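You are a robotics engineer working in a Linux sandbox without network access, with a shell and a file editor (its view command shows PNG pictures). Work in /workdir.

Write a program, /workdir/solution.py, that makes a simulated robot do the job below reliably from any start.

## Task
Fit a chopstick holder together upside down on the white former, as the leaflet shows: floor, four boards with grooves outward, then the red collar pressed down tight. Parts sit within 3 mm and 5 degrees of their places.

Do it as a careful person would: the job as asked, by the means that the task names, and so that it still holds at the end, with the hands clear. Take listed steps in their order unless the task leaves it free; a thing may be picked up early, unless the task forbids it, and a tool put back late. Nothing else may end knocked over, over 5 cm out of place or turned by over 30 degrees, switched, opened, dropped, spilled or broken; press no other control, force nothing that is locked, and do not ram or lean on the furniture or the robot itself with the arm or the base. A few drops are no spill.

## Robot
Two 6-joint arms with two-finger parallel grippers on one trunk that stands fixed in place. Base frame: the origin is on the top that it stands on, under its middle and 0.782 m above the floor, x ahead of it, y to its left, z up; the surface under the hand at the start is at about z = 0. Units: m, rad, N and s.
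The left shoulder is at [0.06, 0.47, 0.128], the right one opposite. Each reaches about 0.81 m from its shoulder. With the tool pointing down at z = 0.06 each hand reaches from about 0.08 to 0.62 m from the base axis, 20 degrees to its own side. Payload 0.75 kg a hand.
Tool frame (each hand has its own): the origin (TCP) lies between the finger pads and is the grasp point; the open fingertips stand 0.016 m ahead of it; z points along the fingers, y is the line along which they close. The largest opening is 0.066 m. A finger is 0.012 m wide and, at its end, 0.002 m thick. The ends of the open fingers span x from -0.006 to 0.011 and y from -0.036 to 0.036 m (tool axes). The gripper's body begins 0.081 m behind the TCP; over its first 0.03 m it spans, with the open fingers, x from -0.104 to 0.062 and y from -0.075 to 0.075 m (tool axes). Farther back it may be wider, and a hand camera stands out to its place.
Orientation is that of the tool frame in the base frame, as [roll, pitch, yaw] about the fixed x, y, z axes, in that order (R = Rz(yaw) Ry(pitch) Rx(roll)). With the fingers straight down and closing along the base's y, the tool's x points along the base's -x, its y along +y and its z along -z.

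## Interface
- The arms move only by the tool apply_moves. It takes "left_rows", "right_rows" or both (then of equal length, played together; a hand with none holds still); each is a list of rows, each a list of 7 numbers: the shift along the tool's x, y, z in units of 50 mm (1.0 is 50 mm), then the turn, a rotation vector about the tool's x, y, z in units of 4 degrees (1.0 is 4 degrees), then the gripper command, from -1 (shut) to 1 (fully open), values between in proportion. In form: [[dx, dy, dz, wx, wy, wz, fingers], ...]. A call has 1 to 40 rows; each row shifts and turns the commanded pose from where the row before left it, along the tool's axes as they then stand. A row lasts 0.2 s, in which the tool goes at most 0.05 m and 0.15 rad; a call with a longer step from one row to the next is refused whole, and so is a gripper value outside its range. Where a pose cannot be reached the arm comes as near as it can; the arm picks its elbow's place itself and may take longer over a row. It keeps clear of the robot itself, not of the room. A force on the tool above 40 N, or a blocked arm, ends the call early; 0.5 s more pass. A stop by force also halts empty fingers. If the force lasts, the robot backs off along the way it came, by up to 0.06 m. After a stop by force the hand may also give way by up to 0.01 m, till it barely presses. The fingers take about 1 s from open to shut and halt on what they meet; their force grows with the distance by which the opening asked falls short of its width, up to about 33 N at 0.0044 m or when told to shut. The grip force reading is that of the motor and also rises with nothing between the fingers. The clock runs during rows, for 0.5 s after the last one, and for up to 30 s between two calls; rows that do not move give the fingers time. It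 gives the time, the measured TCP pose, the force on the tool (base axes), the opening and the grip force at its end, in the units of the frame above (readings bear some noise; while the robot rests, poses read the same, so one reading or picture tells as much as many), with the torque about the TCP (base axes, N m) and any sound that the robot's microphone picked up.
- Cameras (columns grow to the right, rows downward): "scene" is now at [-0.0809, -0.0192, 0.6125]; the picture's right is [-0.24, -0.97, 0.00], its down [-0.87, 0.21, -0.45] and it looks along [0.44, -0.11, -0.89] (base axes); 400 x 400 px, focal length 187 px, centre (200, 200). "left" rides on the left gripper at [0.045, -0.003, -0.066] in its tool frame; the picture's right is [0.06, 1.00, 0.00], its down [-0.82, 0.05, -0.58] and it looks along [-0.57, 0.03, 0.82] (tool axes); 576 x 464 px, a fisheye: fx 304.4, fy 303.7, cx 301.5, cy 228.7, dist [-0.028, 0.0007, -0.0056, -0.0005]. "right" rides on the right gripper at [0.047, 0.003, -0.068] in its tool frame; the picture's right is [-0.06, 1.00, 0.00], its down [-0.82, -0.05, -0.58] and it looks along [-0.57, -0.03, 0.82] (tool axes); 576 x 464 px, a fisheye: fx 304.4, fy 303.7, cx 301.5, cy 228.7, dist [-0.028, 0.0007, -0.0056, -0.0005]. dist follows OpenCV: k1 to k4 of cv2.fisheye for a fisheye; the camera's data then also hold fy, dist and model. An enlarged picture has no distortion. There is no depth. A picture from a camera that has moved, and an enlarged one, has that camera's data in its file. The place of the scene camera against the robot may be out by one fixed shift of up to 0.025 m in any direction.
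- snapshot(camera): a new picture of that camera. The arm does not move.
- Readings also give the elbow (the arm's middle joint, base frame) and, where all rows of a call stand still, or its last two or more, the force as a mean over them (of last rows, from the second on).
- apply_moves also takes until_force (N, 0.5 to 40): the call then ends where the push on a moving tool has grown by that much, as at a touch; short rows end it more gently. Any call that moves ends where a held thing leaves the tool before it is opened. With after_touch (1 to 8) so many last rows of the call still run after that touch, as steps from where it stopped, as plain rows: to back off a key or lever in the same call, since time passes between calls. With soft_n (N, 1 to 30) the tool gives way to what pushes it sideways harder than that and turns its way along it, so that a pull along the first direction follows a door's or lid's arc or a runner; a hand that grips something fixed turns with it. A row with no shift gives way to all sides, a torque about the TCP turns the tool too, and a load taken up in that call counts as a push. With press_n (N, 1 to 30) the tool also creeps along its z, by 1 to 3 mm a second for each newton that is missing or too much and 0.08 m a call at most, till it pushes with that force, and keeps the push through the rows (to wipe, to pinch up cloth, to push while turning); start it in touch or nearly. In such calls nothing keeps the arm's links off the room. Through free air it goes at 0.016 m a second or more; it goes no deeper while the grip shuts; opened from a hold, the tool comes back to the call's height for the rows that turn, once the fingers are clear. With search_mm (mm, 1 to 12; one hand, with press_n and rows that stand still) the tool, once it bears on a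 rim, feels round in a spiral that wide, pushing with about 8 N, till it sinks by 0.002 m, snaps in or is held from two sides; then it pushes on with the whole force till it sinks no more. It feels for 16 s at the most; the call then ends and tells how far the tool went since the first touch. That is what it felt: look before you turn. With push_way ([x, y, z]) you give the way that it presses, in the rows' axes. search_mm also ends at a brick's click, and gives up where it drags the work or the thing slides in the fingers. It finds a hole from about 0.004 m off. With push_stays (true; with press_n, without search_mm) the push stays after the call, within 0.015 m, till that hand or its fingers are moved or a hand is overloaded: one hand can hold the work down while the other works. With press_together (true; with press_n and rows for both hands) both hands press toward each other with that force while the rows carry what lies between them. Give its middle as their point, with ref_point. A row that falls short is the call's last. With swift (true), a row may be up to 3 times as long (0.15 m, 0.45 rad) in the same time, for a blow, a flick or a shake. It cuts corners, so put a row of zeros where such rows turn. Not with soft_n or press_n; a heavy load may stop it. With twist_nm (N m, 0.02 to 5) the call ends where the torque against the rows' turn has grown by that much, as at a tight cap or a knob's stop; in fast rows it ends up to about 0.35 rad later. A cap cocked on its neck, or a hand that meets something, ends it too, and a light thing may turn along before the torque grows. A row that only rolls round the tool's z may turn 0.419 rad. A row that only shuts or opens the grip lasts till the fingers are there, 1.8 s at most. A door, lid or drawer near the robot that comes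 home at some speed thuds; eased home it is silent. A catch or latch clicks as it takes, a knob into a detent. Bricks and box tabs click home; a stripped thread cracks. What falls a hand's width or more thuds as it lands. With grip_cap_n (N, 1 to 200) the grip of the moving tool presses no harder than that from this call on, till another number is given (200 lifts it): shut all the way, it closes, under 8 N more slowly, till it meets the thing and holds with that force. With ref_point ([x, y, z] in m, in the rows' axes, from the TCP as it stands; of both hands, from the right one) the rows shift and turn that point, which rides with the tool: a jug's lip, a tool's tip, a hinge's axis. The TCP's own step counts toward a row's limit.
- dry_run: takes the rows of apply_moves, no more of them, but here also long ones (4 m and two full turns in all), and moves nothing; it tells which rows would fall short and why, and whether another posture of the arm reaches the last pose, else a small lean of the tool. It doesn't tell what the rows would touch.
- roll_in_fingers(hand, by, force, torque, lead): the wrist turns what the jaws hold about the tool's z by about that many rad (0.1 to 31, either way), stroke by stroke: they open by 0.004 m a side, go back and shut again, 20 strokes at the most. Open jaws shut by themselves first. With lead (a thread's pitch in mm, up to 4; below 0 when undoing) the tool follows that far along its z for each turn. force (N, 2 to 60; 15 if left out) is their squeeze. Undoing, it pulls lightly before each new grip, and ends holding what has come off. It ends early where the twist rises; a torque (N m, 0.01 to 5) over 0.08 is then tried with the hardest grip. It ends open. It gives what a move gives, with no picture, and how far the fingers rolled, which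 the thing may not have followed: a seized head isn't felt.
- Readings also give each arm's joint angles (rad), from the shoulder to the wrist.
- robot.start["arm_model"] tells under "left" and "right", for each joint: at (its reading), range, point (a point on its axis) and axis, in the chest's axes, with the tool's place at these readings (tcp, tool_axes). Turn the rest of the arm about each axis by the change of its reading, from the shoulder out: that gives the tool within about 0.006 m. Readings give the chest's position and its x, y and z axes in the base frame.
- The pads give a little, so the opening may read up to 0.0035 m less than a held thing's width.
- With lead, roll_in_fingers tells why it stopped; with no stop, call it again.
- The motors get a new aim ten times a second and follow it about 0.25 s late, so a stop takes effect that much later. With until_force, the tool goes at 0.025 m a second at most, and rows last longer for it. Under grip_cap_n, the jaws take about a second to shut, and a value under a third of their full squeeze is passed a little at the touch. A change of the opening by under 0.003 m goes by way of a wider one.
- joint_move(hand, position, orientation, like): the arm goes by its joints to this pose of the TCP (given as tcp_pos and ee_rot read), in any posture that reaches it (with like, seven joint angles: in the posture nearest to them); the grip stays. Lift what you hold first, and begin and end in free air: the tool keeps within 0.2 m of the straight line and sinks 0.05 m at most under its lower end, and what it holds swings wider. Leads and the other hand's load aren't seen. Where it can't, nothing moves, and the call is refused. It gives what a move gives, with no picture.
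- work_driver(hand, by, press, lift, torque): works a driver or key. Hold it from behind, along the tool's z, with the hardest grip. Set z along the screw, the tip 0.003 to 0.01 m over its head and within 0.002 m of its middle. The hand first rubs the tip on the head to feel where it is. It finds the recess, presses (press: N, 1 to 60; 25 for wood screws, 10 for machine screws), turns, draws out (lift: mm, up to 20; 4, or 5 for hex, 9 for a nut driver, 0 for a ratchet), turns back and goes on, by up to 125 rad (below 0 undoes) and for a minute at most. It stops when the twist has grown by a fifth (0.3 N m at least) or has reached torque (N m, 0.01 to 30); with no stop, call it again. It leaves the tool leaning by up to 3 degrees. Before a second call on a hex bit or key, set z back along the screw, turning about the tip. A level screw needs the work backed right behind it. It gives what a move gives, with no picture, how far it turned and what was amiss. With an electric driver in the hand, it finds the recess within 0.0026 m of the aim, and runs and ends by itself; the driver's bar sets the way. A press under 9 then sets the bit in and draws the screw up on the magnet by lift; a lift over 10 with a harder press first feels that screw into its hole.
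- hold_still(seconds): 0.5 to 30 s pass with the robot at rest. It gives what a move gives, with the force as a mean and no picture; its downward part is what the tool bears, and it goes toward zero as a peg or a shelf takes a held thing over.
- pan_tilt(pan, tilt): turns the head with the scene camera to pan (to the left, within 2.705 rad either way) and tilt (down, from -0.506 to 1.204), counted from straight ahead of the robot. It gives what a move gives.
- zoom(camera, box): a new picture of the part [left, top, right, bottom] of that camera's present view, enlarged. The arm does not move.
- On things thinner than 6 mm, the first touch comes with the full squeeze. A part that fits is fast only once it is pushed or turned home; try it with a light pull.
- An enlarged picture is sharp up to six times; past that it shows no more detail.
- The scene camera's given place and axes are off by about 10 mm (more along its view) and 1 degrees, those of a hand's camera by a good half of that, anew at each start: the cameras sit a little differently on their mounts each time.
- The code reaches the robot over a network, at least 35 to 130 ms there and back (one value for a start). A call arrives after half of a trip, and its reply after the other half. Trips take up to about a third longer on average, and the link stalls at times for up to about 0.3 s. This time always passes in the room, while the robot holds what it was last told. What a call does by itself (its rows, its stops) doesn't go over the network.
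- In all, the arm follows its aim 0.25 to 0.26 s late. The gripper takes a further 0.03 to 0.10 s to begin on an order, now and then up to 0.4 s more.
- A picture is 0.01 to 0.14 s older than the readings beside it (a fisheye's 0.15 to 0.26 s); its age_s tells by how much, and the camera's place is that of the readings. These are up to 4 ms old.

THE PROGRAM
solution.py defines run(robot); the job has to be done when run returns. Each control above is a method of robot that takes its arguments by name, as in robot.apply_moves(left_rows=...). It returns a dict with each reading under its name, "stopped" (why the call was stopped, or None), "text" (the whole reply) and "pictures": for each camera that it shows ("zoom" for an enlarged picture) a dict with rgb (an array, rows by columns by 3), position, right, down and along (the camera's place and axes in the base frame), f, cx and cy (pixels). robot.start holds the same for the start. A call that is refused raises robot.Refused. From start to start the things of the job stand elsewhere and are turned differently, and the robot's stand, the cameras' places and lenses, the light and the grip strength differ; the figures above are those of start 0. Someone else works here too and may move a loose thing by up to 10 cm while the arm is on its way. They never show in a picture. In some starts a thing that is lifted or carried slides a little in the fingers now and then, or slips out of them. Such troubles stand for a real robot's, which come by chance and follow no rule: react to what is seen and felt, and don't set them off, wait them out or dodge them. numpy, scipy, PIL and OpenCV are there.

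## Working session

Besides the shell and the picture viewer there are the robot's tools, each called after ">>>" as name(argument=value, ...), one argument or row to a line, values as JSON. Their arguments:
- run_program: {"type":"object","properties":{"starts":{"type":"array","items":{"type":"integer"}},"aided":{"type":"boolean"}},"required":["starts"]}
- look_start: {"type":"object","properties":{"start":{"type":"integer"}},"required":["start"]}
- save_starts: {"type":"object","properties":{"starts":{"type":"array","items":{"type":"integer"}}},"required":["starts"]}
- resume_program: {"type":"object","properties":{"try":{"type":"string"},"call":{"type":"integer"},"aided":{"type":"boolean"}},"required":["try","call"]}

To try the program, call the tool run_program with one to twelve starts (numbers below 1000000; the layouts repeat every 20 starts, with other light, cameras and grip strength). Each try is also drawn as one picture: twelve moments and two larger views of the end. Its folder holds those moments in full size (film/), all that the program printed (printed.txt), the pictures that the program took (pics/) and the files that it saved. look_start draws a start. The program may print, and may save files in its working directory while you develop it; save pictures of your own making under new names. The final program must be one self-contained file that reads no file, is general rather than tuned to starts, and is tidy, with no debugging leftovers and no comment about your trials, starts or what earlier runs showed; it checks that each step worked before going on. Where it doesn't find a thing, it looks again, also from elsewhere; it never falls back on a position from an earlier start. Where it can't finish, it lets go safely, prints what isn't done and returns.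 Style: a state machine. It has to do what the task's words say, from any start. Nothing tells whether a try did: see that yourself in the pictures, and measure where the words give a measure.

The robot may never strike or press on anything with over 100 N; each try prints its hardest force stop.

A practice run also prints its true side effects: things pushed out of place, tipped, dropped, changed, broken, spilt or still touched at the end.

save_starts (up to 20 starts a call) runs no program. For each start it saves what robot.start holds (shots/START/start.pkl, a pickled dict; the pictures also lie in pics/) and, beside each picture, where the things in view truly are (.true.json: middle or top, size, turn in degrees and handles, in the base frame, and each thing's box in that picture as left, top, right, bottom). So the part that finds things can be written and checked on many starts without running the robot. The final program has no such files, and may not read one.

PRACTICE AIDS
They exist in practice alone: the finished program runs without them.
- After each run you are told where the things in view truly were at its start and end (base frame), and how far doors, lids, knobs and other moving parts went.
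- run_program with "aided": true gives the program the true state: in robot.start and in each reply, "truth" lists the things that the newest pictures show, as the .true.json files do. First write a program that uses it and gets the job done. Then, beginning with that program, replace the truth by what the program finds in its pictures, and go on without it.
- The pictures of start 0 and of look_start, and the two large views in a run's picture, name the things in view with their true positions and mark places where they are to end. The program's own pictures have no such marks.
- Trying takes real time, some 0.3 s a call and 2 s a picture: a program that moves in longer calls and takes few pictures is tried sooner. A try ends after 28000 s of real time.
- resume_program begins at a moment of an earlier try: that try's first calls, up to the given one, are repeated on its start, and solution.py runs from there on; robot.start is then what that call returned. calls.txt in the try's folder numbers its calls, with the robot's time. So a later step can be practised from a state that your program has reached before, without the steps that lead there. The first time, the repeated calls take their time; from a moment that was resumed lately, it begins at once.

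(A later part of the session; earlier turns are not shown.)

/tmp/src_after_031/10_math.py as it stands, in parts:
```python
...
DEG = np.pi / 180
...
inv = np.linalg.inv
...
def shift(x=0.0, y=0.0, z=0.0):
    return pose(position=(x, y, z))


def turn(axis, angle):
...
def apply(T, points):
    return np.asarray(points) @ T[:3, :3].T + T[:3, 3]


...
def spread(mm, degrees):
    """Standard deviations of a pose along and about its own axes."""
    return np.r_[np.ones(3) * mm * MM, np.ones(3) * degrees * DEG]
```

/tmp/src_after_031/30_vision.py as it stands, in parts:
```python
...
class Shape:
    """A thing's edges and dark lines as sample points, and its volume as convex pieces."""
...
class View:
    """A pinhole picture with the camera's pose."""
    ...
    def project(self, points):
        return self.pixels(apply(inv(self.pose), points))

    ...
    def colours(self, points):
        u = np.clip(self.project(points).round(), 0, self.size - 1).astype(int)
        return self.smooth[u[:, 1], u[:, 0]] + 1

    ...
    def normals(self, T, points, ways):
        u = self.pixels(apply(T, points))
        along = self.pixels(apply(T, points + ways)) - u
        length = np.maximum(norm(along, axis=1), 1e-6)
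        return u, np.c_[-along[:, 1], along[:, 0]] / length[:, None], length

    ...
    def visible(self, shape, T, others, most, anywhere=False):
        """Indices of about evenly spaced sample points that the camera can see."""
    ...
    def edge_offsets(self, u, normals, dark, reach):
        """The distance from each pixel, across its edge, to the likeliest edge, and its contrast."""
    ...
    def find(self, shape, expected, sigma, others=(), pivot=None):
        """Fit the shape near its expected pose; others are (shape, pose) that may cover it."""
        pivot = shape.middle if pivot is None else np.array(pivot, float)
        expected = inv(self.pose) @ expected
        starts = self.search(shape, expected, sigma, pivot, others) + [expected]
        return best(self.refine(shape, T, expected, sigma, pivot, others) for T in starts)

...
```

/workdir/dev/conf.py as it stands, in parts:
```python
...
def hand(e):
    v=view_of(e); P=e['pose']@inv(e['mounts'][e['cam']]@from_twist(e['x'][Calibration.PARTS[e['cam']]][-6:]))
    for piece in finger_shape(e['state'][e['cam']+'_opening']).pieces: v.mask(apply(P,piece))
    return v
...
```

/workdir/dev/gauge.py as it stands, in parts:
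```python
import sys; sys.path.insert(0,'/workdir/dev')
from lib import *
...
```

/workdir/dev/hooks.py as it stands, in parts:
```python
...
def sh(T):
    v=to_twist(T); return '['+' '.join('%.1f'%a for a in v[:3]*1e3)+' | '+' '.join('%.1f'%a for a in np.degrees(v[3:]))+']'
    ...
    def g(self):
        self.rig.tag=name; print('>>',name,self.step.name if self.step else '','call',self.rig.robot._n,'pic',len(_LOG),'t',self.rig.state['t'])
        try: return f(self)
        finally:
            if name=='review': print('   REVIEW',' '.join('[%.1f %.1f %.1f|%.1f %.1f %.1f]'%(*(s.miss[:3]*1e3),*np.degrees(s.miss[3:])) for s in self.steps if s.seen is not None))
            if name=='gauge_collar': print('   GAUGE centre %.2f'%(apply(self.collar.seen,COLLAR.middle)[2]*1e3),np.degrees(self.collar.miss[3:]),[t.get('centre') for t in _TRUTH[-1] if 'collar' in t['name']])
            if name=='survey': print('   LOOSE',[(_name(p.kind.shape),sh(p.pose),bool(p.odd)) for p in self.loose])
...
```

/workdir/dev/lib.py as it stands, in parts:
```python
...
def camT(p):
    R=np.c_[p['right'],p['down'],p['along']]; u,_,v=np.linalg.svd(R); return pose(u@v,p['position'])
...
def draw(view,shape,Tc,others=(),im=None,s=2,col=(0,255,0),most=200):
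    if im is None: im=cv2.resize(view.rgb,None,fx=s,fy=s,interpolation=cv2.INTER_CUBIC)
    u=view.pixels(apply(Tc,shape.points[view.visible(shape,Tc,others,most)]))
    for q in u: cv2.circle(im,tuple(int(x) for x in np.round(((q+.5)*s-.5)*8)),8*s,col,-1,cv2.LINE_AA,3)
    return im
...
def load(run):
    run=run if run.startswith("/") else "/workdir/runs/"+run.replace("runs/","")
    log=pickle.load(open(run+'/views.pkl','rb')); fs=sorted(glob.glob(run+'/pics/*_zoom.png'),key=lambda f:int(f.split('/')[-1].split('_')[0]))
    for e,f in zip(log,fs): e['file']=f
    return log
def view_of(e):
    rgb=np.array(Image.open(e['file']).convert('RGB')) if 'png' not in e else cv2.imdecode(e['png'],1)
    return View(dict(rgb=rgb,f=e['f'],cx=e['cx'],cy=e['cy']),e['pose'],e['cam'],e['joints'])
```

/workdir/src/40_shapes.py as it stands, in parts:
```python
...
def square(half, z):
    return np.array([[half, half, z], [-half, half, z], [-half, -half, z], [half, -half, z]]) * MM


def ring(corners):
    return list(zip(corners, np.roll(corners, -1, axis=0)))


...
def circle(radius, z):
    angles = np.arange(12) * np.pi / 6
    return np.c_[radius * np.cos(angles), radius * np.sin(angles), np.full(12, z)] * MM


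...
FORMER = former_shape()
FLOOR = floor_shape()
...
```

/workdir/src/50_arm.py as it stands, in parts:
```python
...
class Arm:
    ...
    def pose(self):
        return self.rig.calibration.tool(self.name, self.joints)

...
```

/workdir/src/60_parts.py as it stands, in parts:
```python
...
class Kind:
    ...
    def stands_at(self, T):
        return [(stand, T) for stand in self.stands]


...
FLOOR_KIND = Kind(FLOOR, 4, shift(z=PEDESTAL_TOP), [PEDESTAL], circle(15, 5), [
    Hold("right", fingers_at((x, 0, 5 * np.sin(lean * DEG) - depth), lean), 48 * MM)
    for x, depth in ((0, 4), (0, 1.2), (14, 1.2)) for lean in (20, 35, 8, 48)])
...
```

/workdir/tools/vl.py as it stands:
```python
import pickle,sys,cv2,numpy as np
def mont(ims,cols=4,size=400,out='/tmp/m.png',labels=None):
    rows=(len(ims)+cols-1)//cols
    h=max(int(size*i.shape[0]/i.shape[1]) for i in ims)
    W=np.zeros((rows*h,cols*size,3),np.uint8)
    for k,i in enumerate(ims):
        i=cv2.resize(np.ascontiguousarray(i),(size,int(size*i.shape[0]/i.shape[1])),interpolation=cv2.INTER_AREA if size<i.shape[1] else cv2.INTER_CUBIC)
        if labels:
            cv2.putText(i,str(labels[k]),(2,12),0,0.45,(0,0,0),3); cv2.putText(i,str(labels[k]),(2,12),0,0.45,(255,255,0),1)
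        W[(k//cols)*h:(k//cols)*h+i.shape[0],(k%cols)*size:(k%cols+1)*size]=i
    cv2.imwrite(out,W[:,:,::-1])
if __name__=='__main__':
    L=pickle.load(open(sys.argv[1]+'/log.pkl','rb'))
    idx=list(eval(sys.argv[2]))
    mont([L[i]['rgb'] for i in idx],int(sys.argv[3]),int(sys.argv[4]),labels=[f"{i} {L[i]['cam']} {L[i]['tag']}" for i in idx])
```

```bash
cd /workdir; cp solution.py /tmp/solution_034.py; ls runs/034_start507/pics | grep -v json | head -70 | tr '\n' ' '; echo; awk '{printf "%s:%s:%s ", $1,$2,substr($4,1,1)}' runs/034_start507/calls.txt | cut -c1-2200
```

```text
000_left.png 000_right.png 000_scene.png 006_zoom.png 007_zoom.png 011_zoom.png 015_zoom.png 019_zoom.png 023_zoom.png 026_zoom.png 031_zoom.png 038_zoom.png 041_zoom.png 045_zoom.png 051_zoom.png 056_zoom.png 057_zoom.png 058_zoom.png 059_zoom.png 060_zoom.png 061_zoom.png 062_zoom.png 064_zoom.png 065_zoom.png 066_zoom.png 067_zoom.png 068_zoom.png 069_zoom.png 070_zoom.png 071_zoom.png 072_zoom.png 073_zoom.png 074_zoom.png 076_zoom.png 077_zoom.png 078_zoom.png 082_zoom.png 086_zoom.png 091_zoom.png 098_zoom.png 099_zoom.png 102_zoom.png 106_zoom.png 107_zoom.png 108_zoom.png 109_zoom.png 110_zoom.png 111_zoom.png 112_zoom.png 113_zoom.png 115_zoom.png 116_zoom.png 117_zoom.png 118_zoom.png 119_zoom.png 120_zoom.png 121_zoom.png 122_zoom.png 123_zoom.png 124_zoom.png 125_zoom.png 126_zoom.png 127_zoom.png 128_zoom.png 129_zoom.png 130_zoom.png 135_zoom.png 141_zoom.png 146_zoom.png 152_zoom.png 
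1:0.8:j 2:2.7:a 3:3.5:j 4:5.5:a 5:5.7:z 6:6.2:z 7:7.1:j 8:10.8:a 9:10.9:z 10:12.3:j 11:16.5:a 12:16.8:z 13:18.4:j 14:22.6:a 15:22.8:z 16:24.2:j 17:31.6:a 18:31.8:z 19:33.1:j 20:35.9:a 21:36.1:z 22:37.4:j 23:42.5:a 24:42.6:z 25:44.0:j 26:48.1:a 27:48.9:j 28:53.6:a 29:53.7:z 30:55.2:j 31:57.4:a 32:57.5:z 33:59.0:j 34:63.2:a 35:63.4:z 36:64.9:j 37:73.6:a 38:74.8:a 39:74.9:z 40:76.7:j 41:85.4:a 42:87.0:a 43:87.2:z 44:87.3:z 45:87.5:z 46:88.0:z 47:90.1:z 48:90.4:z 49:90.7:z 50:90.9:z 51:92.4:z 52:92.6:z 53:92.9:z 54:93.1:z 55:93.3:z 56:93.5:z 57:93.7:z 58:95.1:z 59:95.5:z 60:95.8:z 61:96.1:z 62:96.3:z 63:99.2:z 64:111.8:j 65:116.6:a 66:116.7:z 67:118.2:j 68:123.0:a 69:123.2:z 70:125.3:a 71:126.4:a 72:127.4:a 73:127.5:z 74:128.9:a 75:130.7:a 76:131.6:j 77:139.3:a 78:140.5:a 79:140.6:z 80:141.1:z 81:142.0:j 82:145.7:a 83:145.8:z 84:146.8:j 85:150.6:a 86:150.7:z 87:150.9:z 88:151.1:z 89:151.5:z 90:152.1:z 91:154.0:z 92:154.3:z 93:154.6:z 94:154.9:z 95:155.2:z 96:155.4:z 97:156.7:z 98:157.0:z 99:157.2:z 100:157.4:z 101:157.6:z 102:157.8:z 103:159.2:z 104:159.5:z 105:159.8:z 106:160.1:z 107:160.3:z 108:160.6:z 109:163.0:z 110:175.0:j 111:180.1:a 112:180.2:z 113:181.6:j 114:186.7:a 115:187.5:j 116:195.6:a 117:195.7:z 118:197.5:a 119:198.5:a 120:199.5:a 121:199.6:z 122:201.4:a 123:202.4:a 124:203.5:a 125:204.5:a 126:205.5:a 127:205.7:z 128:207.1:a 129:208.1:a 130:209.1:a 131:210.2:a 132:211.2:a 133:211.3:z 134:213.6:a 135:215.1:a 136:216.7:a 137:217.9:a 138:219.6:a 139:220.5:j 140:228.3:a 141:230.4:a 142:230.5:z 143:231.0:z 144:231.9:j 145:235.6:a 146:235.8:z 147:236.7:j 148:240.4:a 149:240.5:z 150:240.6:z 151:240.8:z 152:241.3:z 153:243.7:z 154:244.0:z 155:244.3:z 156:244.6:z 157:244.8:z 158:245.1:z 159:246.7:z 160:246.9:z 161:247.2:z 162:247.5:z 163:247.7:z 164:249.1:z 165:249.4:z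 166:249.8:z 167:250.0:z 168:252.9:z 169:265.6:j 170:269.7:a 171:269.8:z 172:271.3:j 173:275.6:a 174:275.7:z 175:277.5:a 176:278.6:a 177:279.6:a 178:280.6:a 179:281.7:a 180:282.7:a 181:282.8:z 182:284.4:a 183:285.5:a 184:286.5:a 185:286.7:z 186:288.4:a 187:290.5:a 188:290.6:z 189:292.4:a 190:293.2:j 191:295.5:a 192:295.6:z 193:297.3:a 194:298.3:a 195:298.5:z 196:299.7:a 197:299.8:z 198:301.4:a 19
```

```bash
cd /workdir && cat > /tmp/mm.py <<'E'
import sys, cv2, numpy as np, glob, os
run, ids, cols, size = sys.argv[1], eval(sys.argv[2]), int(sys.argv[3]), int(sys.argv[4])
ims=[]
for i in ids:
    p=f'/workdir/runs/{run}/pics/{i:03d}_zoom.png'
    if not os.path.exists(p): continue
    im=cv2.resize(cv2.imread(p),(size,size),interpolation=cv2.INTER_AREA)
    cv2.putText(im,str(i),(4,18),0,0.6,(0,255,255),2); ims.append(im)
while len(ims)%cols: ims.append(np.zeros_like(ims[0]))
cv2.imwrite('/tmp/m.png',np.vstack([np.hstack(ims[k:k+cols]) for k in range(0,len(ims),cols)]))
E
ls runs/034_start507/pics | grep -v json | sed -n 70,112p | tr '\n' ' '; python3 /tmp/mm.py 034_start507 "[58,82,86,91,108,135,141,146,152,159]+list(range(196,225))" 5 270
```

```text
152_zoom.png 159_zoom.png 169_zoom.png 170_zoom.png 174_zoom.png 177_zoom.png 178_zoom.png 179_zoom.png 180_zoom.png 181_zoom.png 182_zoom.png 183_zoom.png 185_zoom.png 186_zoom.png 187_zoom.png 188_zoom.png 189_zoom.png 190_zoom.png 191_zoom.png 192_zoom.png 193_zoom.png 194_zoom.png 195_zoom.png 196_zoom.png 197_zoom.png 201_zoom.png 204_zoom.png 212_zoom.png 216_zoom.png 219_zoom.png 224_zoom.png 227_zoom.png 229_zoom.png 235_zoom.png 239_zoom.png 243_zoom.png 246_zoom.png 250_zoom.png 254_zoom.png 256_zoom.png 260_zoom.png 267_zoom.png 269_zoom.png 
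```

View /tmp/m.png

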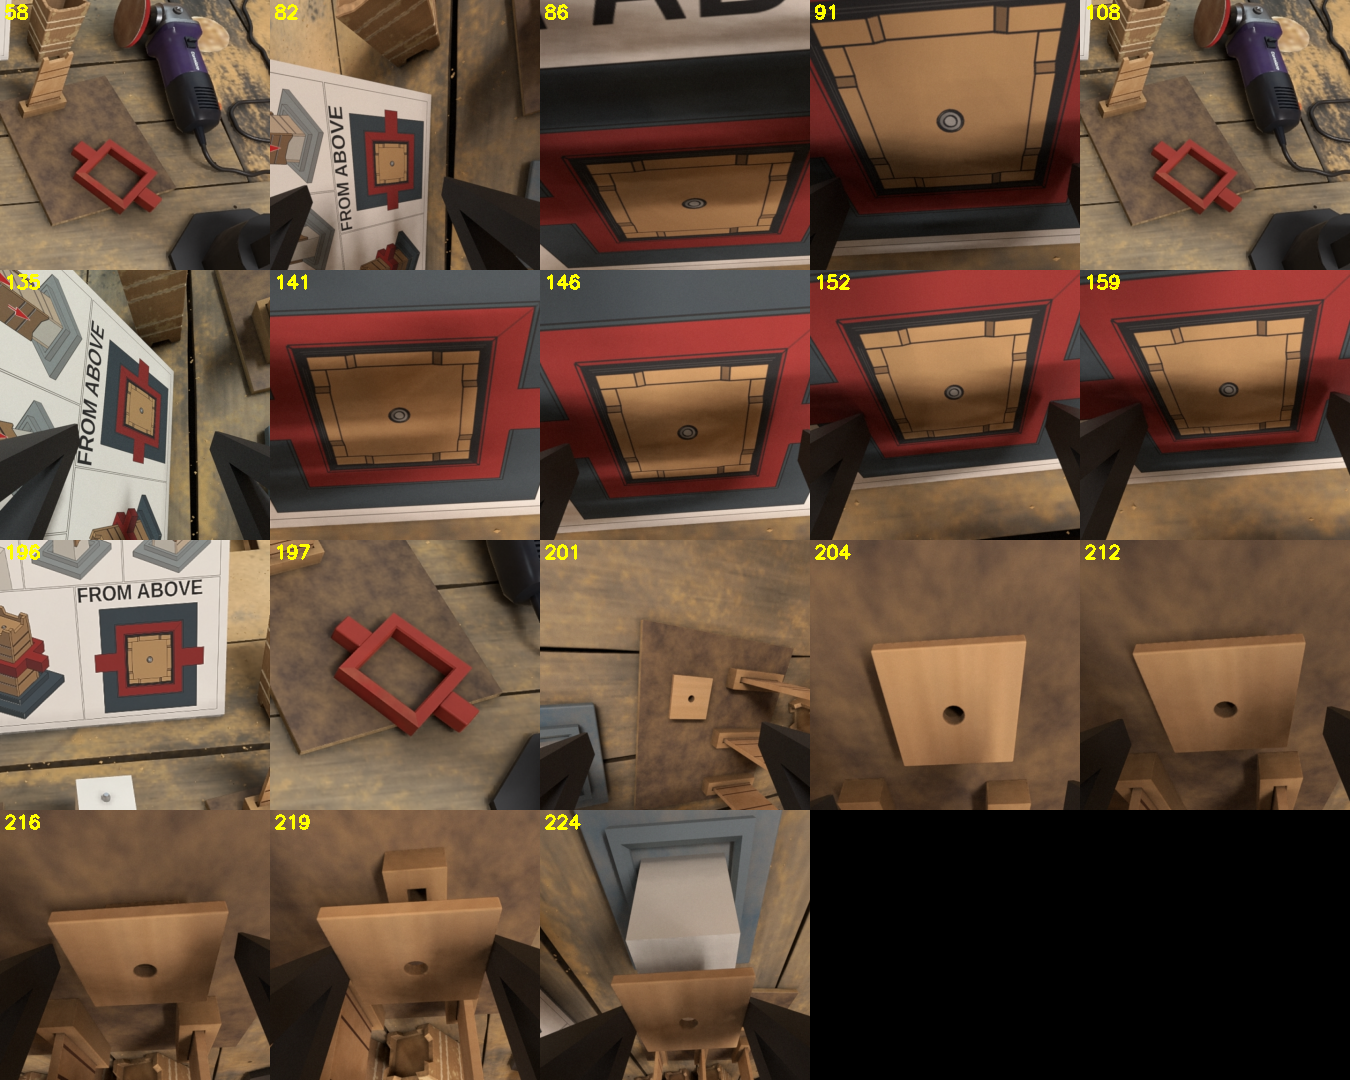

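```bash
cd /workdir; python3 /tmp/mm.py 034_start507 "[56,57,59,60,61,62,64,65,77,78]" 5 280; cat dev/lib.py | head -70; cat dev/trays.py; cat runs/034_start507/pics/056_zoom.json
```

```text
import sys,glob,pickle,time,json
sys.path[:0]=['/workdir/tools']
from vl import mont
for _f in sorted(glob.glob('/workdir/src/[0-9]*.py')): exec(compile(open(_f).read(),_f,'exec'))
np.set_printoptions(suppress=True,linewidth=200,precision=2)
def sh(T):
    v=to_twist(T); return ' '.join('%7.2f'%a for a in np.r_[v[:3]*1e3,np.degrees(v[3:])])
def camT(p):
    R=np.c_[p['right'],p['down'],p['along']]; u,_,v=np.linalg.svd(R); return pose(u@v,p['position'])
def toolT(st,h): return pose(Rotation.from_euler('xyz',st[h+'_ee_rot']).as_matrix(),st[h+'_tcp_pos'])
def draw(view,shape,Tc,others=(),im=None,s=2,col=(0,255,0),most=200):
    if im is None: im=cv2.resize(view.rgb,None,fx=s,fy=s,interpolation=cv2.INTER_CUBIC)
    u=view.pixels(apply(Tc,shape.points[view.visible(shape,Tc,others,most)]))
    for q in u: cv2.circle(im,tuple(int(x) for x in np.round(((q+.5)*s-.5)*8)),8*s,col,-1,cv2.LINE_AA,3)
    return im
def fit_geometry(build,g,views,Ts,fixed=(),reaches=(8,6,5,4,3,3,2),extra=None):
    """build(**g mm) -> (edges, lines, pieces)"""
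    names=[k for k in g if k not in fixed]; g=dict(g)
    for r in reaches:
        S=Shape(*build(**g)); E=np.array(list(build(**g)[0])+list(build(**g)[1]),float)
        s=norm(S.points-E[S.owner,0],axis=1)/norm(E[S.owner,1]-E[S.owner,0],axis=1)
        dP=[]
        for k in names:
            b=build(**{**g,k:g[k]+1e-3}); d=(np.array(list(b[0])+list(b[1]),float)-E)/1e-3
            dP.append(d[S.owner,0]*(1-s[:,None])+d[S.owner,1]*s[:,None])
        dP=np.array(dP); A=[];y=[];w=[]
        for i,(v,T) in enumerate(zip(views,Ts)):
            idx=v.visible(S,T,(),500); u,n,_=v.normals(T,S.points[idx],S.ways[idx]); o,c=v.edge_offsets(u,n,S.dark[idx],r)
            J=v.jacobian(T,S.points[idx],n); a=np.zeros((len(idx),len(names)+6*len(views)))
            a[:,:len(names)]=np.einsum('kij,ij->ik',dP[:,idx],J[:,:3]); a[:,len(names)+6*i:len(names)+6*i+6]=J*[1e-3,1e-3,1e-3,.02,.02,.02]
            A.append(a);y.append(o);w.append(np.clip(c/.025-.4,0,1))
        A=np.vstack(A);y=np.concatenate(y);w=np.concatenate(w); x=np.zeros(A.shape[1])
        for _ in range(10):
            W=w/(1+((y-A@x)/(r/3))**2); x=np.linalg.solve(A.T@(A*W[:,None])+np.eye(len(x))*.3,A.T@(W*y))
        for k,d in zip(names,x): g[k]+=d
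        Ts=[T@from_twist(x[len(names)+6*i:len(names)+6*i+6]*[1e-3,1e-3,1e-3,.02,.02,.02]) for i,T in enumerate(Ts)]
    print({k:round(float(v),2) for k,v in g.items()},'med',np.median(abs(y-A@x)[w>.5]).round(2))
    return g,Ts
from PIL import Image
def load(run):
    run=run if run.startswith("/") else "/workdir/runs/"+run.replace("runs/","")
    log=pickle.load(open(run+'/views.pkl','rb')); fs=sorted(glob.glob(run+'/pics/*_zoom.png'),key=lambda f:int(f.split('/')[-1].split('_')[0]))
    for e,f in zip(log,fs): e['file']=f
    return log
def view_of(e):
    rgb=np.array(Image.open(e['file']).convert('RGB')) if 'png' not in e else cv2.imdecode(e['png'],1)
    return View(dict(rgb=rgb,f=e['f'],cx=e['cx'],cy=e['cy']),e['pose'],e['cam'],e['joints'])
"""first-stage tray search on saved surveys: which true upright parts are missed"""
from plan import *
K=dict(narrow=NARROW_KIND,wide=WIDE_KIND,floor=FLOOR_KIND,collar=COLLAR_KIND); n=0; sup=[]
for r in sorted(glob.glob('/workdir/runs/02[4-9]_*'))[int(sys.argv[1])::2]:
    if not glob.glob(r+'/views.pkl') or r[-12:-9] in('027','028'): continue
    log=load(r); sv=[i for i,e in enumerate(log) if e['tag']=='survey' and log[i-1]['tag']!='survey']
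    for i in sv[:4]:
        views=[view_of(log[i+k]) for k in range(3)]; F=log[i]['former']
        th={tuple(t['centre']):t for k in range(3) for t in log[i+k]['truth'] if 'side board' in t['name'] and t['tilt']<5 and norm(t['centre'][:2]-F[:2,3])>.08}
        for name in ('narrow','wide'):
            kind=K[name]; shape=kind.shape
            cand=[(v,k,T) for v in views for k,T in enumerate(v.scan(shape,kind.rest,np.arange(0,360,15)*DEG,6))]
            for c,t in th.items():
                if name not in t['name']: continue
                near=[(v.find(shape,T,spread([5,5,2],[1,1,7]),kind.stands_at(T)).support,k,np.degrees(yaw_of(T))) for v,k,T in cand if norm(T[:2,3]-c[:2])<.025]
                s=max(near,default=(0,)); sup.append(s[0])
                if s[0]<.7: print(r[-12:],i,name,c,np.round(near,2).tolist(),flush=True)
print(len(sup),np.mean(sup),np.mean(np.array(sup)<.62))
{"position": [-0.0807, -0.0074, 0.6112], "right": [-0.0929, -0.9957, 0.0], "down": [-0.8943, 0.0834, -0.4396], "along": [0.4377, -0.0408, -0.8982], "f": 642.8, "cx": 381.7, "cy": 271.6, "age_s": 0.035}
```

View /tmp/m.png

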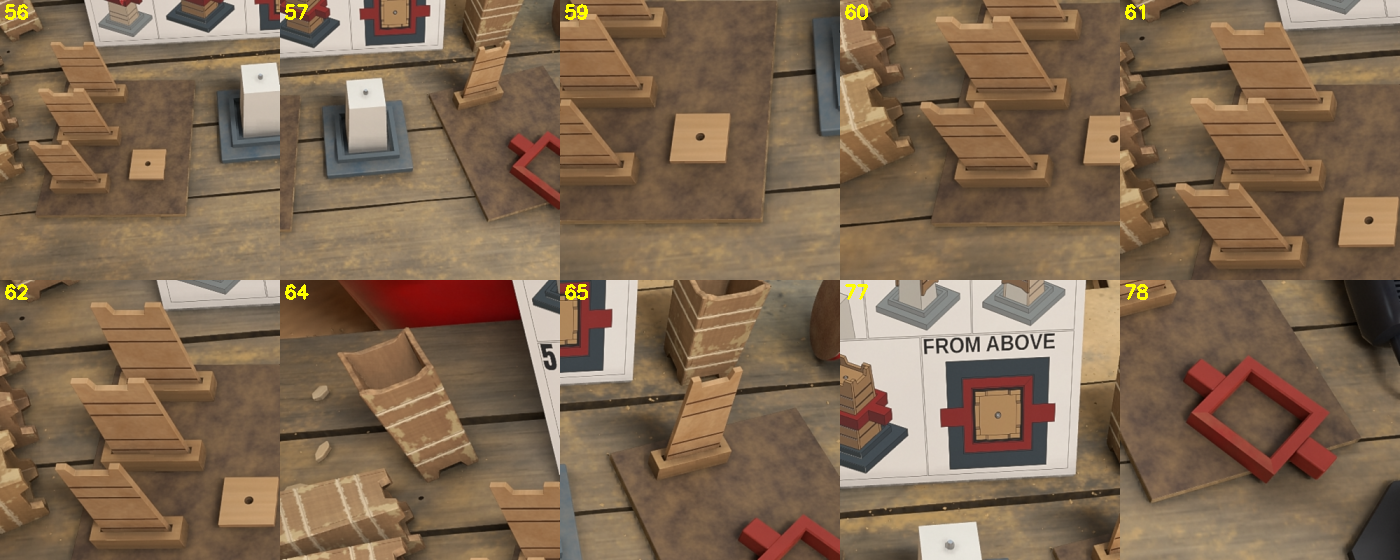

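```bash
cd /workdir && cat dev/hooks.py && cat > /tmp/f507.py <<'E'
import sys; sys.path.insert(0,'/workdir/dev')
from lib import *
def V(i,corr=np.eye(4),run='034_start507'):
    p=json.load(open(f'/workdir/runs/{run}/pics/{i:03d}_zoom.json')); p['rgb']=np.array(Image.open(f'/workdir/runs/{run}/pics/{i:03d}_zoom.png').convert('RGB'))
    return View(p,corr@camT(p))
F=shift(.325,-.05,0)
f=V(7).find(FORMER,F,spread(15,2)); print(f.support,sh(f.pose)); corr=F@inv(f.pose)
T=shift(.256,.119,.025)@turn('z',-5*DEG); ims=[]
for i in (56,59,106,109):
    v=V(i,corr); f=v.find(FLOOR,T,spread([5,5,2],[1,1,7]),FLOOR_KIND.stands_at(T)); g=v.find(FLOOR,f.pose,spread(2,2),FLOOR_KIND.stands_at(T))
    print(i,f.support,g.support,sh(g.pose))
    if i==59:
        Tc=g.in_camera; idx=v.visible(FLOOR,Tc,(),400); u,n,_=v.normals(Tc,FLOOR.points[idx],FLOOR.ways[idx]); o,c=v.edge_offsets(u,n,FLOOR.dark[idx],3)
        for k in np.unique(FLOOR.owner[idx]):
            m=FLOOR.owner[idx]==k; print(k,m.sum(),np.median(o[m]).round(2),np.median(c[m]).round(3))
        im=draw(v,FLOOR,Tc,s=4); c=(u.mean(0)*4).astype(int); 
        raw=cv2.resize(v.rgb,None,fx=4,fy=4,interpolation=cv2.INTER_CUBIC)
        ims=[raw[c[1]-330:c[1]+330,c[0]-330:c[0]+330],im[c[1]-330:c[1]+330,c[0]-330:c[0]+330]]
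mont(ims,2,560)
E
python3 /tmp/f507.py
```

```text
# ---- development hooks
import pickle as _pk, time as _tm
np.set_printoptions(suppress=True, linewidth=200, precision=2)
_LOG=[]; _MOVES=[]; _TRUTH=[]
def sh(T):
    v=to_twist(T); return '['+' '.join('%.1f'%a for a in v[:3]*1e3)+' | '+' '.join('%.1f'%a for a in np.degrees(v[3:]))+']'
def _name(shape):
    return next((k for k,v in globals().items() if v is shape),'fingers')
_look=Rig.look
def _look2(self,camera,*a,**k):
    v=_look(self,camera,*a,**k); v.n=len(_LOG)
    _LOG.append(dict(truth=_TRUTH[-1],cam=camera,call=self.robot._n,f=v.f,cx=v.centre[0]+.5,cy=v.centre[1]+.5,pose=v.pose.copy(),joints=v.joints,fits=[],tag=getattr(self,'tag',''),x=self.calibration.x.copy(),mounts=self.calibration.mounts,former=self.calibration.former,
       state={k:w for k,w in self.state.items() if k not in('pictures','text')}))
    return v
Rig.look=_look2
_find=View.find
def _find2(self,shape,expected,sigma,others=(),pivot=None,**k):
    f=_find(self,shape,expected,sigma,others,pivot,**k)
    _LOG[self.n]['fits'].append(dict(shape=_name(shape),expected=expected,sigma=sigma,others=[(_name(s),T) for s,T in others],pivot=pivot,pose=self.pose.copy(),in_camera=f.in_camera,support=f.support,information=f.information,mask=np.packbits(self.masked)))
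    print('    . pic',self.n,self.camera,_name(shape),'sup %.2f'%f.support,'d',sh(inv(expected)@f.pose))
    return f
View.find=_find2
_send=Arm.send
def _send2(self,*a,**k):
    q0=self.joints; a0=self.linkage.joints(self.aim)
    try: r=_send(self,*a,**k)
    except Trouble:
        print('    ! call',self.rig.robot._n,self.name,'at',sh(self.pose),[l for l in self.rig.state['text'].split('\n') if not l.startswith(('t:','left_','right_','chest','head'))]); raise
    st=self.rig.state
    if self.rig.tag=='press_collar': print('    press z %.1f aim %.1f'%(apply(self.pose,FINGERTIP)[2]*1e3,(self.aim[2,3]-self.read_pose()[2,3])*1e3),self.reading('ft_force'),self.opening)
    _MOVES.append(dict(hand=self.name,call=self.rig.robot._n,q0=q0,a0=a0,aims=np.array([self.linkage.joints(T) for T in a[0]]),a1=self.linkage.joints(self.aim),q1=self.joints,force=self.reading('ft_force'),opening=self.opening,tag=getattr(self.rig,'tag','')))
    extra=[l for l in st['text'].split('\n') if not any(l.startswith(w) for w in('t:','left_','right_','chest','head','left joints','right joints','stops so far'))]
    if r or extra: print('    ! call',self.rig.robot._n,self.name,r,extra)
    return r
Arm.send=_send2
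_settle=Arm.settle
def _settle2(self,goal,points=(FINGERTIP,),*a,**k):
    n=self.rig.robot._n; o=self.off(goal,points); r=_settle(self,goal,points,*a,**k)
    print('    ~ settle',self.name,'%.1f -> %.1f in %d'%(o*1e3,self.off(goal,points)*1e3,self.rig.robot._n-n),'call',self.rig.robot._n); return r
Arm.settle=_settle2
_grip=Arm.grip
def _grip2(self,*a,**k):
    T=self.pose; r=_grip(self,*a,**k)
    print('    # grip',self.name,'%.1f'%(self.opening*1e3),'F',self.reading('grasp_force'),'moved',sh(inv(T)@self.pose),'call',self.rig.robot._n); return r
Arm.grip=_grip2
def _wrap_state(name):
    f=getattr(Job,name)
    def g(self):
        self.rig.tag=name; print('>>',name,self.step.name if self.step else '','call',self.rig.robot._n,'pic',len(_LOG),'t',self.rig.state['t'])
        try: return f(self)
        finally:
            if name=='review': print('   REVIEW',' '.join('[%.1f %.1f %.1f|%.1f %.1f %.1f]'%(*(s.miss[:3]*1e3),*np.degrees(s.miss[3:])) for s in self.steps if s.seen is not None))
            if name=='gauge_collar': print('   GAUGE centre %.2f'%(apply(self.collar.seen,COLLAR.middle)[2]*1e3),np.degrees(self.collar.miss[3:]),[t.get('centre') for t in _TRUTH[-1] if 'collar' in t['name']])
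            if name=='survey': print('   LOOSE',[(_name(p.kind.shape),sh(p.pose),bool(p.odd)) for p in self.loose])
    setattr(Job,name,g)
for _s in State:
    _wrap_state(_s.name.lower())
_ml=Job.measure_load
def _ml2(self,arm,*a):
    A=arm.load.in_hand; _ml(self,arm,*a); B=arm.load.in_hand
    d=apply(inv(B),FINGERTIP)-apply(inv(A),FINGERTIP); r=to_twist(inv(A)@B)[3:]
    if norm(d)>2.5e-3 or norm(r)>2.5*DEG: print('   SLID',_name(arm.load.shape),'pic',len(_LOG)-1,d*1e3,np.degrees(r),'tips now',apply(inv(B),FINGERTIP)*1e3)
Job.measure_load=_ml2
_loc=Job.locate
def _loc2(self,arm):
    F=_loc(self,arm); print('    = held vs seat',sh(inv(F@self.step.seat)@arm.load_pose),arm.reading('ft_force')); return F
Job.locate=_loc2
_run=run
def run(robot):
    t=_tm.process_time()
    z=robot.zoom
    def zoom(**k):
        r=z(**k); _TRUTH.append(r.get('truth') or []); return r
    robot.zoom=zoom
    import sys; sys.stdout=open('out.txt','w',buffering=1)
    try: _run(robot)
    finally:
        _pk.dump(_LOG,open('views.pkl','wb')); _pk.dump(_MOVES,open('moves.pkl','wb')); print('cpu %.0f s, %d pictures'%(_tm.process_time()-t,len(_LOG)))
0.9430591126780952  323.98  -34.99   15.46    0.52    0.03    0.85
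56 0.7699138095151442 0.7743735466393462  255.17  120.32   25.38    0.24   -1.23   -5.46
59 0.7211258865342117 0.7150937885135601  255.91  120.54   24.49   -0.62   -0.96   -5.73
0 17 -0.09 0.904
1 20 0.07 0.408
2 17 1.59 0.492
3 19 0.03 0.461
5 19 -3.77 0.0
6 17 -0.32 0.492
8 1 -0.58 0.688
9 1 -0.84 0.625
10 1 -1.15 0.564
11 1 -1.46 0.537
12 1 -1.26 0.617
13 1 -0.99 0.806
15 1 -0.31 0.854
16 1 -0.07 0.879
17 1 0.07 0.836
18 1 -0.03 0.743
106 0.7697620736525943 0.7746785320139009  255.18  120.32   25.37    0.25   -1.21   -5.47
109 0.7216932339008434 0.7129779310458282  255.91  120.54   24.49   -0.64   -0.95   -5.73
```

View /tmp/m.png

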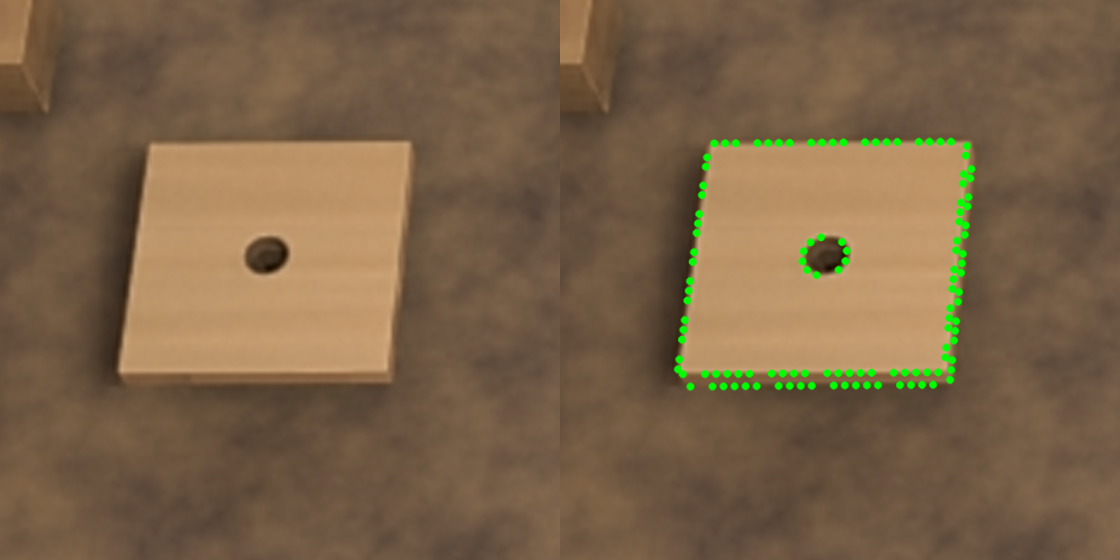

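```bash
cd /workdir && cat > dev/margins.py <<'E'
"""supports of head close-ups in surveys, by kind"""
import sys; sys.path.insert(0,'/workdir/dev')
from lib import *
rows={}
def floor_t(t,r=4.2,h=23.9):
    bottom, top = square(h, 5-t), square(h, 5)
    return Shape(ring(top) + ring(bottom) + ring(circle(r, 5)), pieces=[np.r_[bottom, top]])
F4=floor_t(4); F44=floor_t(4,4.0); hand=[]
for r in sorted(glob.glob('/workdir/runs/026_*')+glob.glob('/workdir/runs/03[0-3]_*')):
    if not glob.glob(r+'/views.pkl'): continue
    log=load(r)
    for i,e in enumerate(log):
        for f in e['fits']:
            T=f['pose']@f['in_camera']
            if e['tag']=='survey' and e['cam']=='scene' and np.allclose(f['sigma'],spread(2,2)):
                x=[f['support'],*T[:2,3]]
                if f['shape']=='FLOOR':
                    v=view_of(e); x+= [v.find(S,f['expected'],f['sigma']).support for S in (F4,F44)]
                rows.setdefault(f['shape'],[]).append((r[-12:],i,np.round(x,2).tolist()))
            elif f['shape']=='FLOOR' and e['tag']=='pick' and r[-12:-9]=='033':
                v=view_of(e); v.masked=np.unpackbits(f['mask'])[:v.masked.size].reshape(v.masked.shape)
                hand.append([v.find(S,T,spread(2,2)).support for S in (FLOOR,F4,F44)])
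for k,v in rows.items():
    print(k,len(v)); 
    for a in sorted(v,key=lambda a:a[2][0])[:22 if k=='FLOOR' else 0]: print('  ',*a)
    s=np.array([a[2] for a in v]); print('  hist .5...1',np.histogram(s[:,0],np.arange(.5,1.01,.025))[0], 'far',np.sort(s[s[:,1]>.48,0])[-12:], s.mean(0))
    if k=='COLLAR': print('  near',np.sort(s[s[:,1]<.48,0])[:12])
print('hand',np.mean(hand,0),np.min(hand,0),len(hand))
E
python3 dev/margins.py
```

```text
FLOOR 45
   033_start406 16 [0.55, 0.25, 0.23, 0.59, 0.58]
   026_start307 15 [0.72, 0.25, 0.12, 0.77, 0.78]
   026_start308 15 [0.79, 0.2, 0.08, 0.8, 0.81]
   026_start305 15 [0.8, 0.21, 0.07, 0.81, 0.83]
   030_start208 15 [0.8, 0.2, 0.08, 0.85, 0.86]
   031_start314 15 [0.8, 0.28, 0.05, 0.8, 0.82]
   031_start318 15 [0.8, 0.25, 0.06, 0.81, 0.82]
   030_start208 33 [0.81, 0.2, 0.08, 0.84, 0.84]
   032_start207 18 [0.83, 0.25, 0.12, 0.86, 0.87]
   032_start207 49 [0.84, 0.25, 0.12, 0.87, 0.88]
   030_start201 15 [0.85, 0.28, 0.0, 0.84, 0.85]
   033_start407 17 [0.85, 0.25, 0.12, 0.86, 0.87]
   033_start416 15 [0.85, 0.27, -0.01, 0.85, 0.85]
   033_start406 15 [0.86, 0.25, 0.11, 0.9, 0.9]
   031_start306 15 [0.87, 0.24, 0.11, 0.89, 0.89]
   033_start412 15 [0.88, 0.24, 0.08, 0.88, 0.9]
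   031_start316 15 [0.89, 0.27, -0.01, 0.84, 0.88]
   033_start401 15 [0.9, 0.28, 0.0, 0.95, 0.95]
   030_start203 38 [0.91, 0.25, 0.09, 0.93, 0.94]
   030_start216 15 [0.91, 0.27, -0.01, 0.88, 0.87]
   032_start203 18 [0.91, 0.25, 0.09, 0.94, 0.95]
   032_start203 41 [0.91, 0.25, 0.09, 0.93, 0.94]
  hist .5...1 [ 0  0  1  0  0  0  0  0  1  0  0  5  1  5  2  3  8  9 10  0] far [] [0.89 0.26 0.06 0.89 0.9 ]
NARROW 734
  hist .5...1 [47 20 42 33 18 16 17 46 28 44 21 56 17  2  5 12 11 67 35  0] far [0.62 0.62 0.62 0.63 0.63 0.63 0.63 0.63 0.64 0.64 0.65 0.67] [ 0.65  0.42 -0.  ]
WIDE 375
  hist .5...1 [35  9 16  7  4  3  2  5  1  1  0  1  8 11 29 47 25 47 34  2] far [0.62 0.62 0.63 0.63 0.63 0.66 0.67 0.68 0.69 0.69 0.69 0.71] [0.72 0.42 0.08]
COLLAR 149
  hist .5...1 [ 0  0  0  0  0  0  0  0  0  0  1 16  0 18 21 53 22 16  0  0] far [0.44 0.44] [ 0.87  0.23 -0.35]
  near [0.77 0.78 0.78 0.78 0.79 0.79 0.79 0.79 0.79 0.79 0.79 0.79]
hand [0.83 0.92 0.91] [0.76 0.85 0.84] 61
```

```bash
cd /workdir; cp -r src /tmp/src_034; ls runs/034_start507/film | tr '\n' ' '; grep -n "5)\|, 5\b" src/40_shapes.py src/60_parts.py src/70_job.py | grep -i "circle\|square\|floor"; grep -n PEDESTAL src/*.py
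cat > dev/prints.py <<'E'
"""where on the bench the head sees white paper all round"""
import sys; sys.path.insert(0,'/workdir/dev')
from lib import *
def share(view, point):
    facing = pose(view.pose[:3, :3], point)
    lightness = np.array([view.colours(apply(facing, circle(r, 0))).min(1) for r in range(10, 120, 3)])
    return np.mean(lightness.max(0) > 0.7 * view.white)
ims=[];labs=[];res=[]
for r in sorted(glob.glob('/workdir/runs/026_*')+glob.glob('/workdir/runs/03[134]_*')):
    p=json.load(open(r+'/pics/000_scene.json')); f=sorted(glob.glob(r+'/film/*.png'))
    f=[a for a in f if Image.open(a).size==(400,400)][11]
    p['rgb']=np.array(Image.open(f).convert('RGB'))[:320,40:360]; p['cx']-=40
    p['rgb']=cv2.resize(p['rgb'],(400,400),interpolation=cv2.INTER_CUBIC)
    for k in('f','cx','cy'): p[k]*=1.25
    v=View(p,camT(p)); v.white=np.percentile(v.smooth.min(2),98)
    G=np.array([[x,y,.02] for x in np.arange(.1,.75,.025) for y in np.arange(-.55,.4,.025)])
    s=np.array([share(v,g) for g in G]); im=v.rgb.copy()
    for u in v.project(G[s>.8]): cv2.circle(im,tuple(u.astype(int).tolist()),2,(0,255,0),-1)
    res.append((G[s>.8,0].min(),(s>.8).sum(),s[G[:,0]<.46].max())); ims.append(im); labs.append(r[-12:])
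res=np.array(res); print(res.min(0),res.max(0),len(res))
k=list(np.argsort(res[:,0])[:4])+list(np.argsort(res[:,1])[:4]); print(res[k].T)
mont([ims[i] for i in k],4,340,labels=[labs[i] for i in k])
E
python3 dev/prints.py
```

```text
00_0s.png 01_37s.png 02_59s.png 03_112s.png 04_163s.png 05_232s.png 06_295s.png 07_413s.png 08_567s.png 09_737s.png 10_818s.png 11_911s.png src/40_shapes.py:55:    bottom, top = square(23.9, 0), square(23.9, 5)
src/40_shapes.py:56:    return Shape(ring(top) + ring(bottom) + ring(circle(4.2, 5)), pieces=[np.r_[bottom, top]])
src/60_parts.py:110:FLOOR_KIND = Kind(FLOOR, 4, shift(z=PEDESTAL_TOP), [PEDESTAL], circle(15, 5), [
src/70_job.py:150:            face = fit.view.colours(apply(fit.pose, np.r_[circle(9, 5), circle(17, 5)])).mean(1)
src/70_job.py:151:            hole = fit.view.colours(apply(fit.pose, circle(2, 5))).mean(1)
src/40_shapes.py:6:PEDESTAL_TOP = 25 * MM
src/40_shapes.py:121:PEDESTAL = solid([block((-12, 12), (-12, 12), (-16, -1))])
src/60_parts.py:110:FLOOR_KIND = Kind(FLOOR, 4, shift(z=PEDESTAL_TOP), [PEDESTAL], circle(15, 5), [
src/70_job.py:172:                   for other, P in self.obstacles() if other not in (FORMER, RACK, PEDESTAL))Traceback (most recent call last):
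  File "/workdir/dev/prints.py", line 11, in <module>
    f=[a for a in f if Image.open(a).size==(400,400)][11]
      ~~~~~~~~~~~~~~~~~~~~~~~~~~~~~~~~~~~~~~~~~~~~~~~^^^^
IndexError: list index out of range
```

View /tmp/m.png

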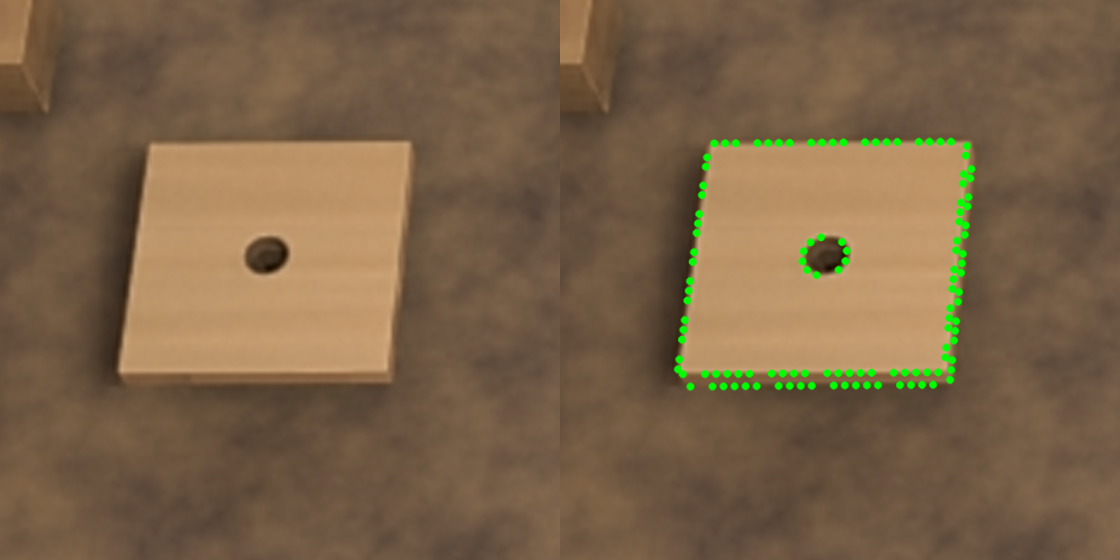

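```bash
cd /workdir && python3 -c "
from PIL import Image; print(Image.open('runs/034_start507/film/11_911s.png').size)"; sed -i 's/    f=\[a for a in f if Image.open(a).size==(400,400)\]\[11\]/    f=f[-1]/; s/Image.open(f).convert(.RGB.))\[:320/Image.open(f).convert("RGB").resize((400,400)))[:320/' dev/prints.py && python3 dev/prints.py
```

```text
(640, 400)
[ 0.1  71.    0.33] [  0.55 282.     1.  ] 44
[[  0.1    0.1    0.1    0.12   0.25   0.27   0.55   0.55]
 [277.   244.   152.   235.    71.    76.    93.    95.  ]
 [  1.     1.     1.     1.     1.     1.     0.42   0.75]]
```

```bash
cd /workdir && sed -i 's/\.resize((400,400)))\[:320/.crop((120,0,520,400)))[:320/' dev/prints.py && python3 dev/prints.py
```

```text
[ 0.1  57.    0.42] [  0.55 319.     1.  ] 44
[[  0.1    0.22   0.22   0.25   0.32   0.3    0.27   0.55]
 [247.   303.   270.   258.    57.    61.   111.   134.  ]
 [  1.     1.     1.     1.     1.     1.     1.     0.5 ]]
```

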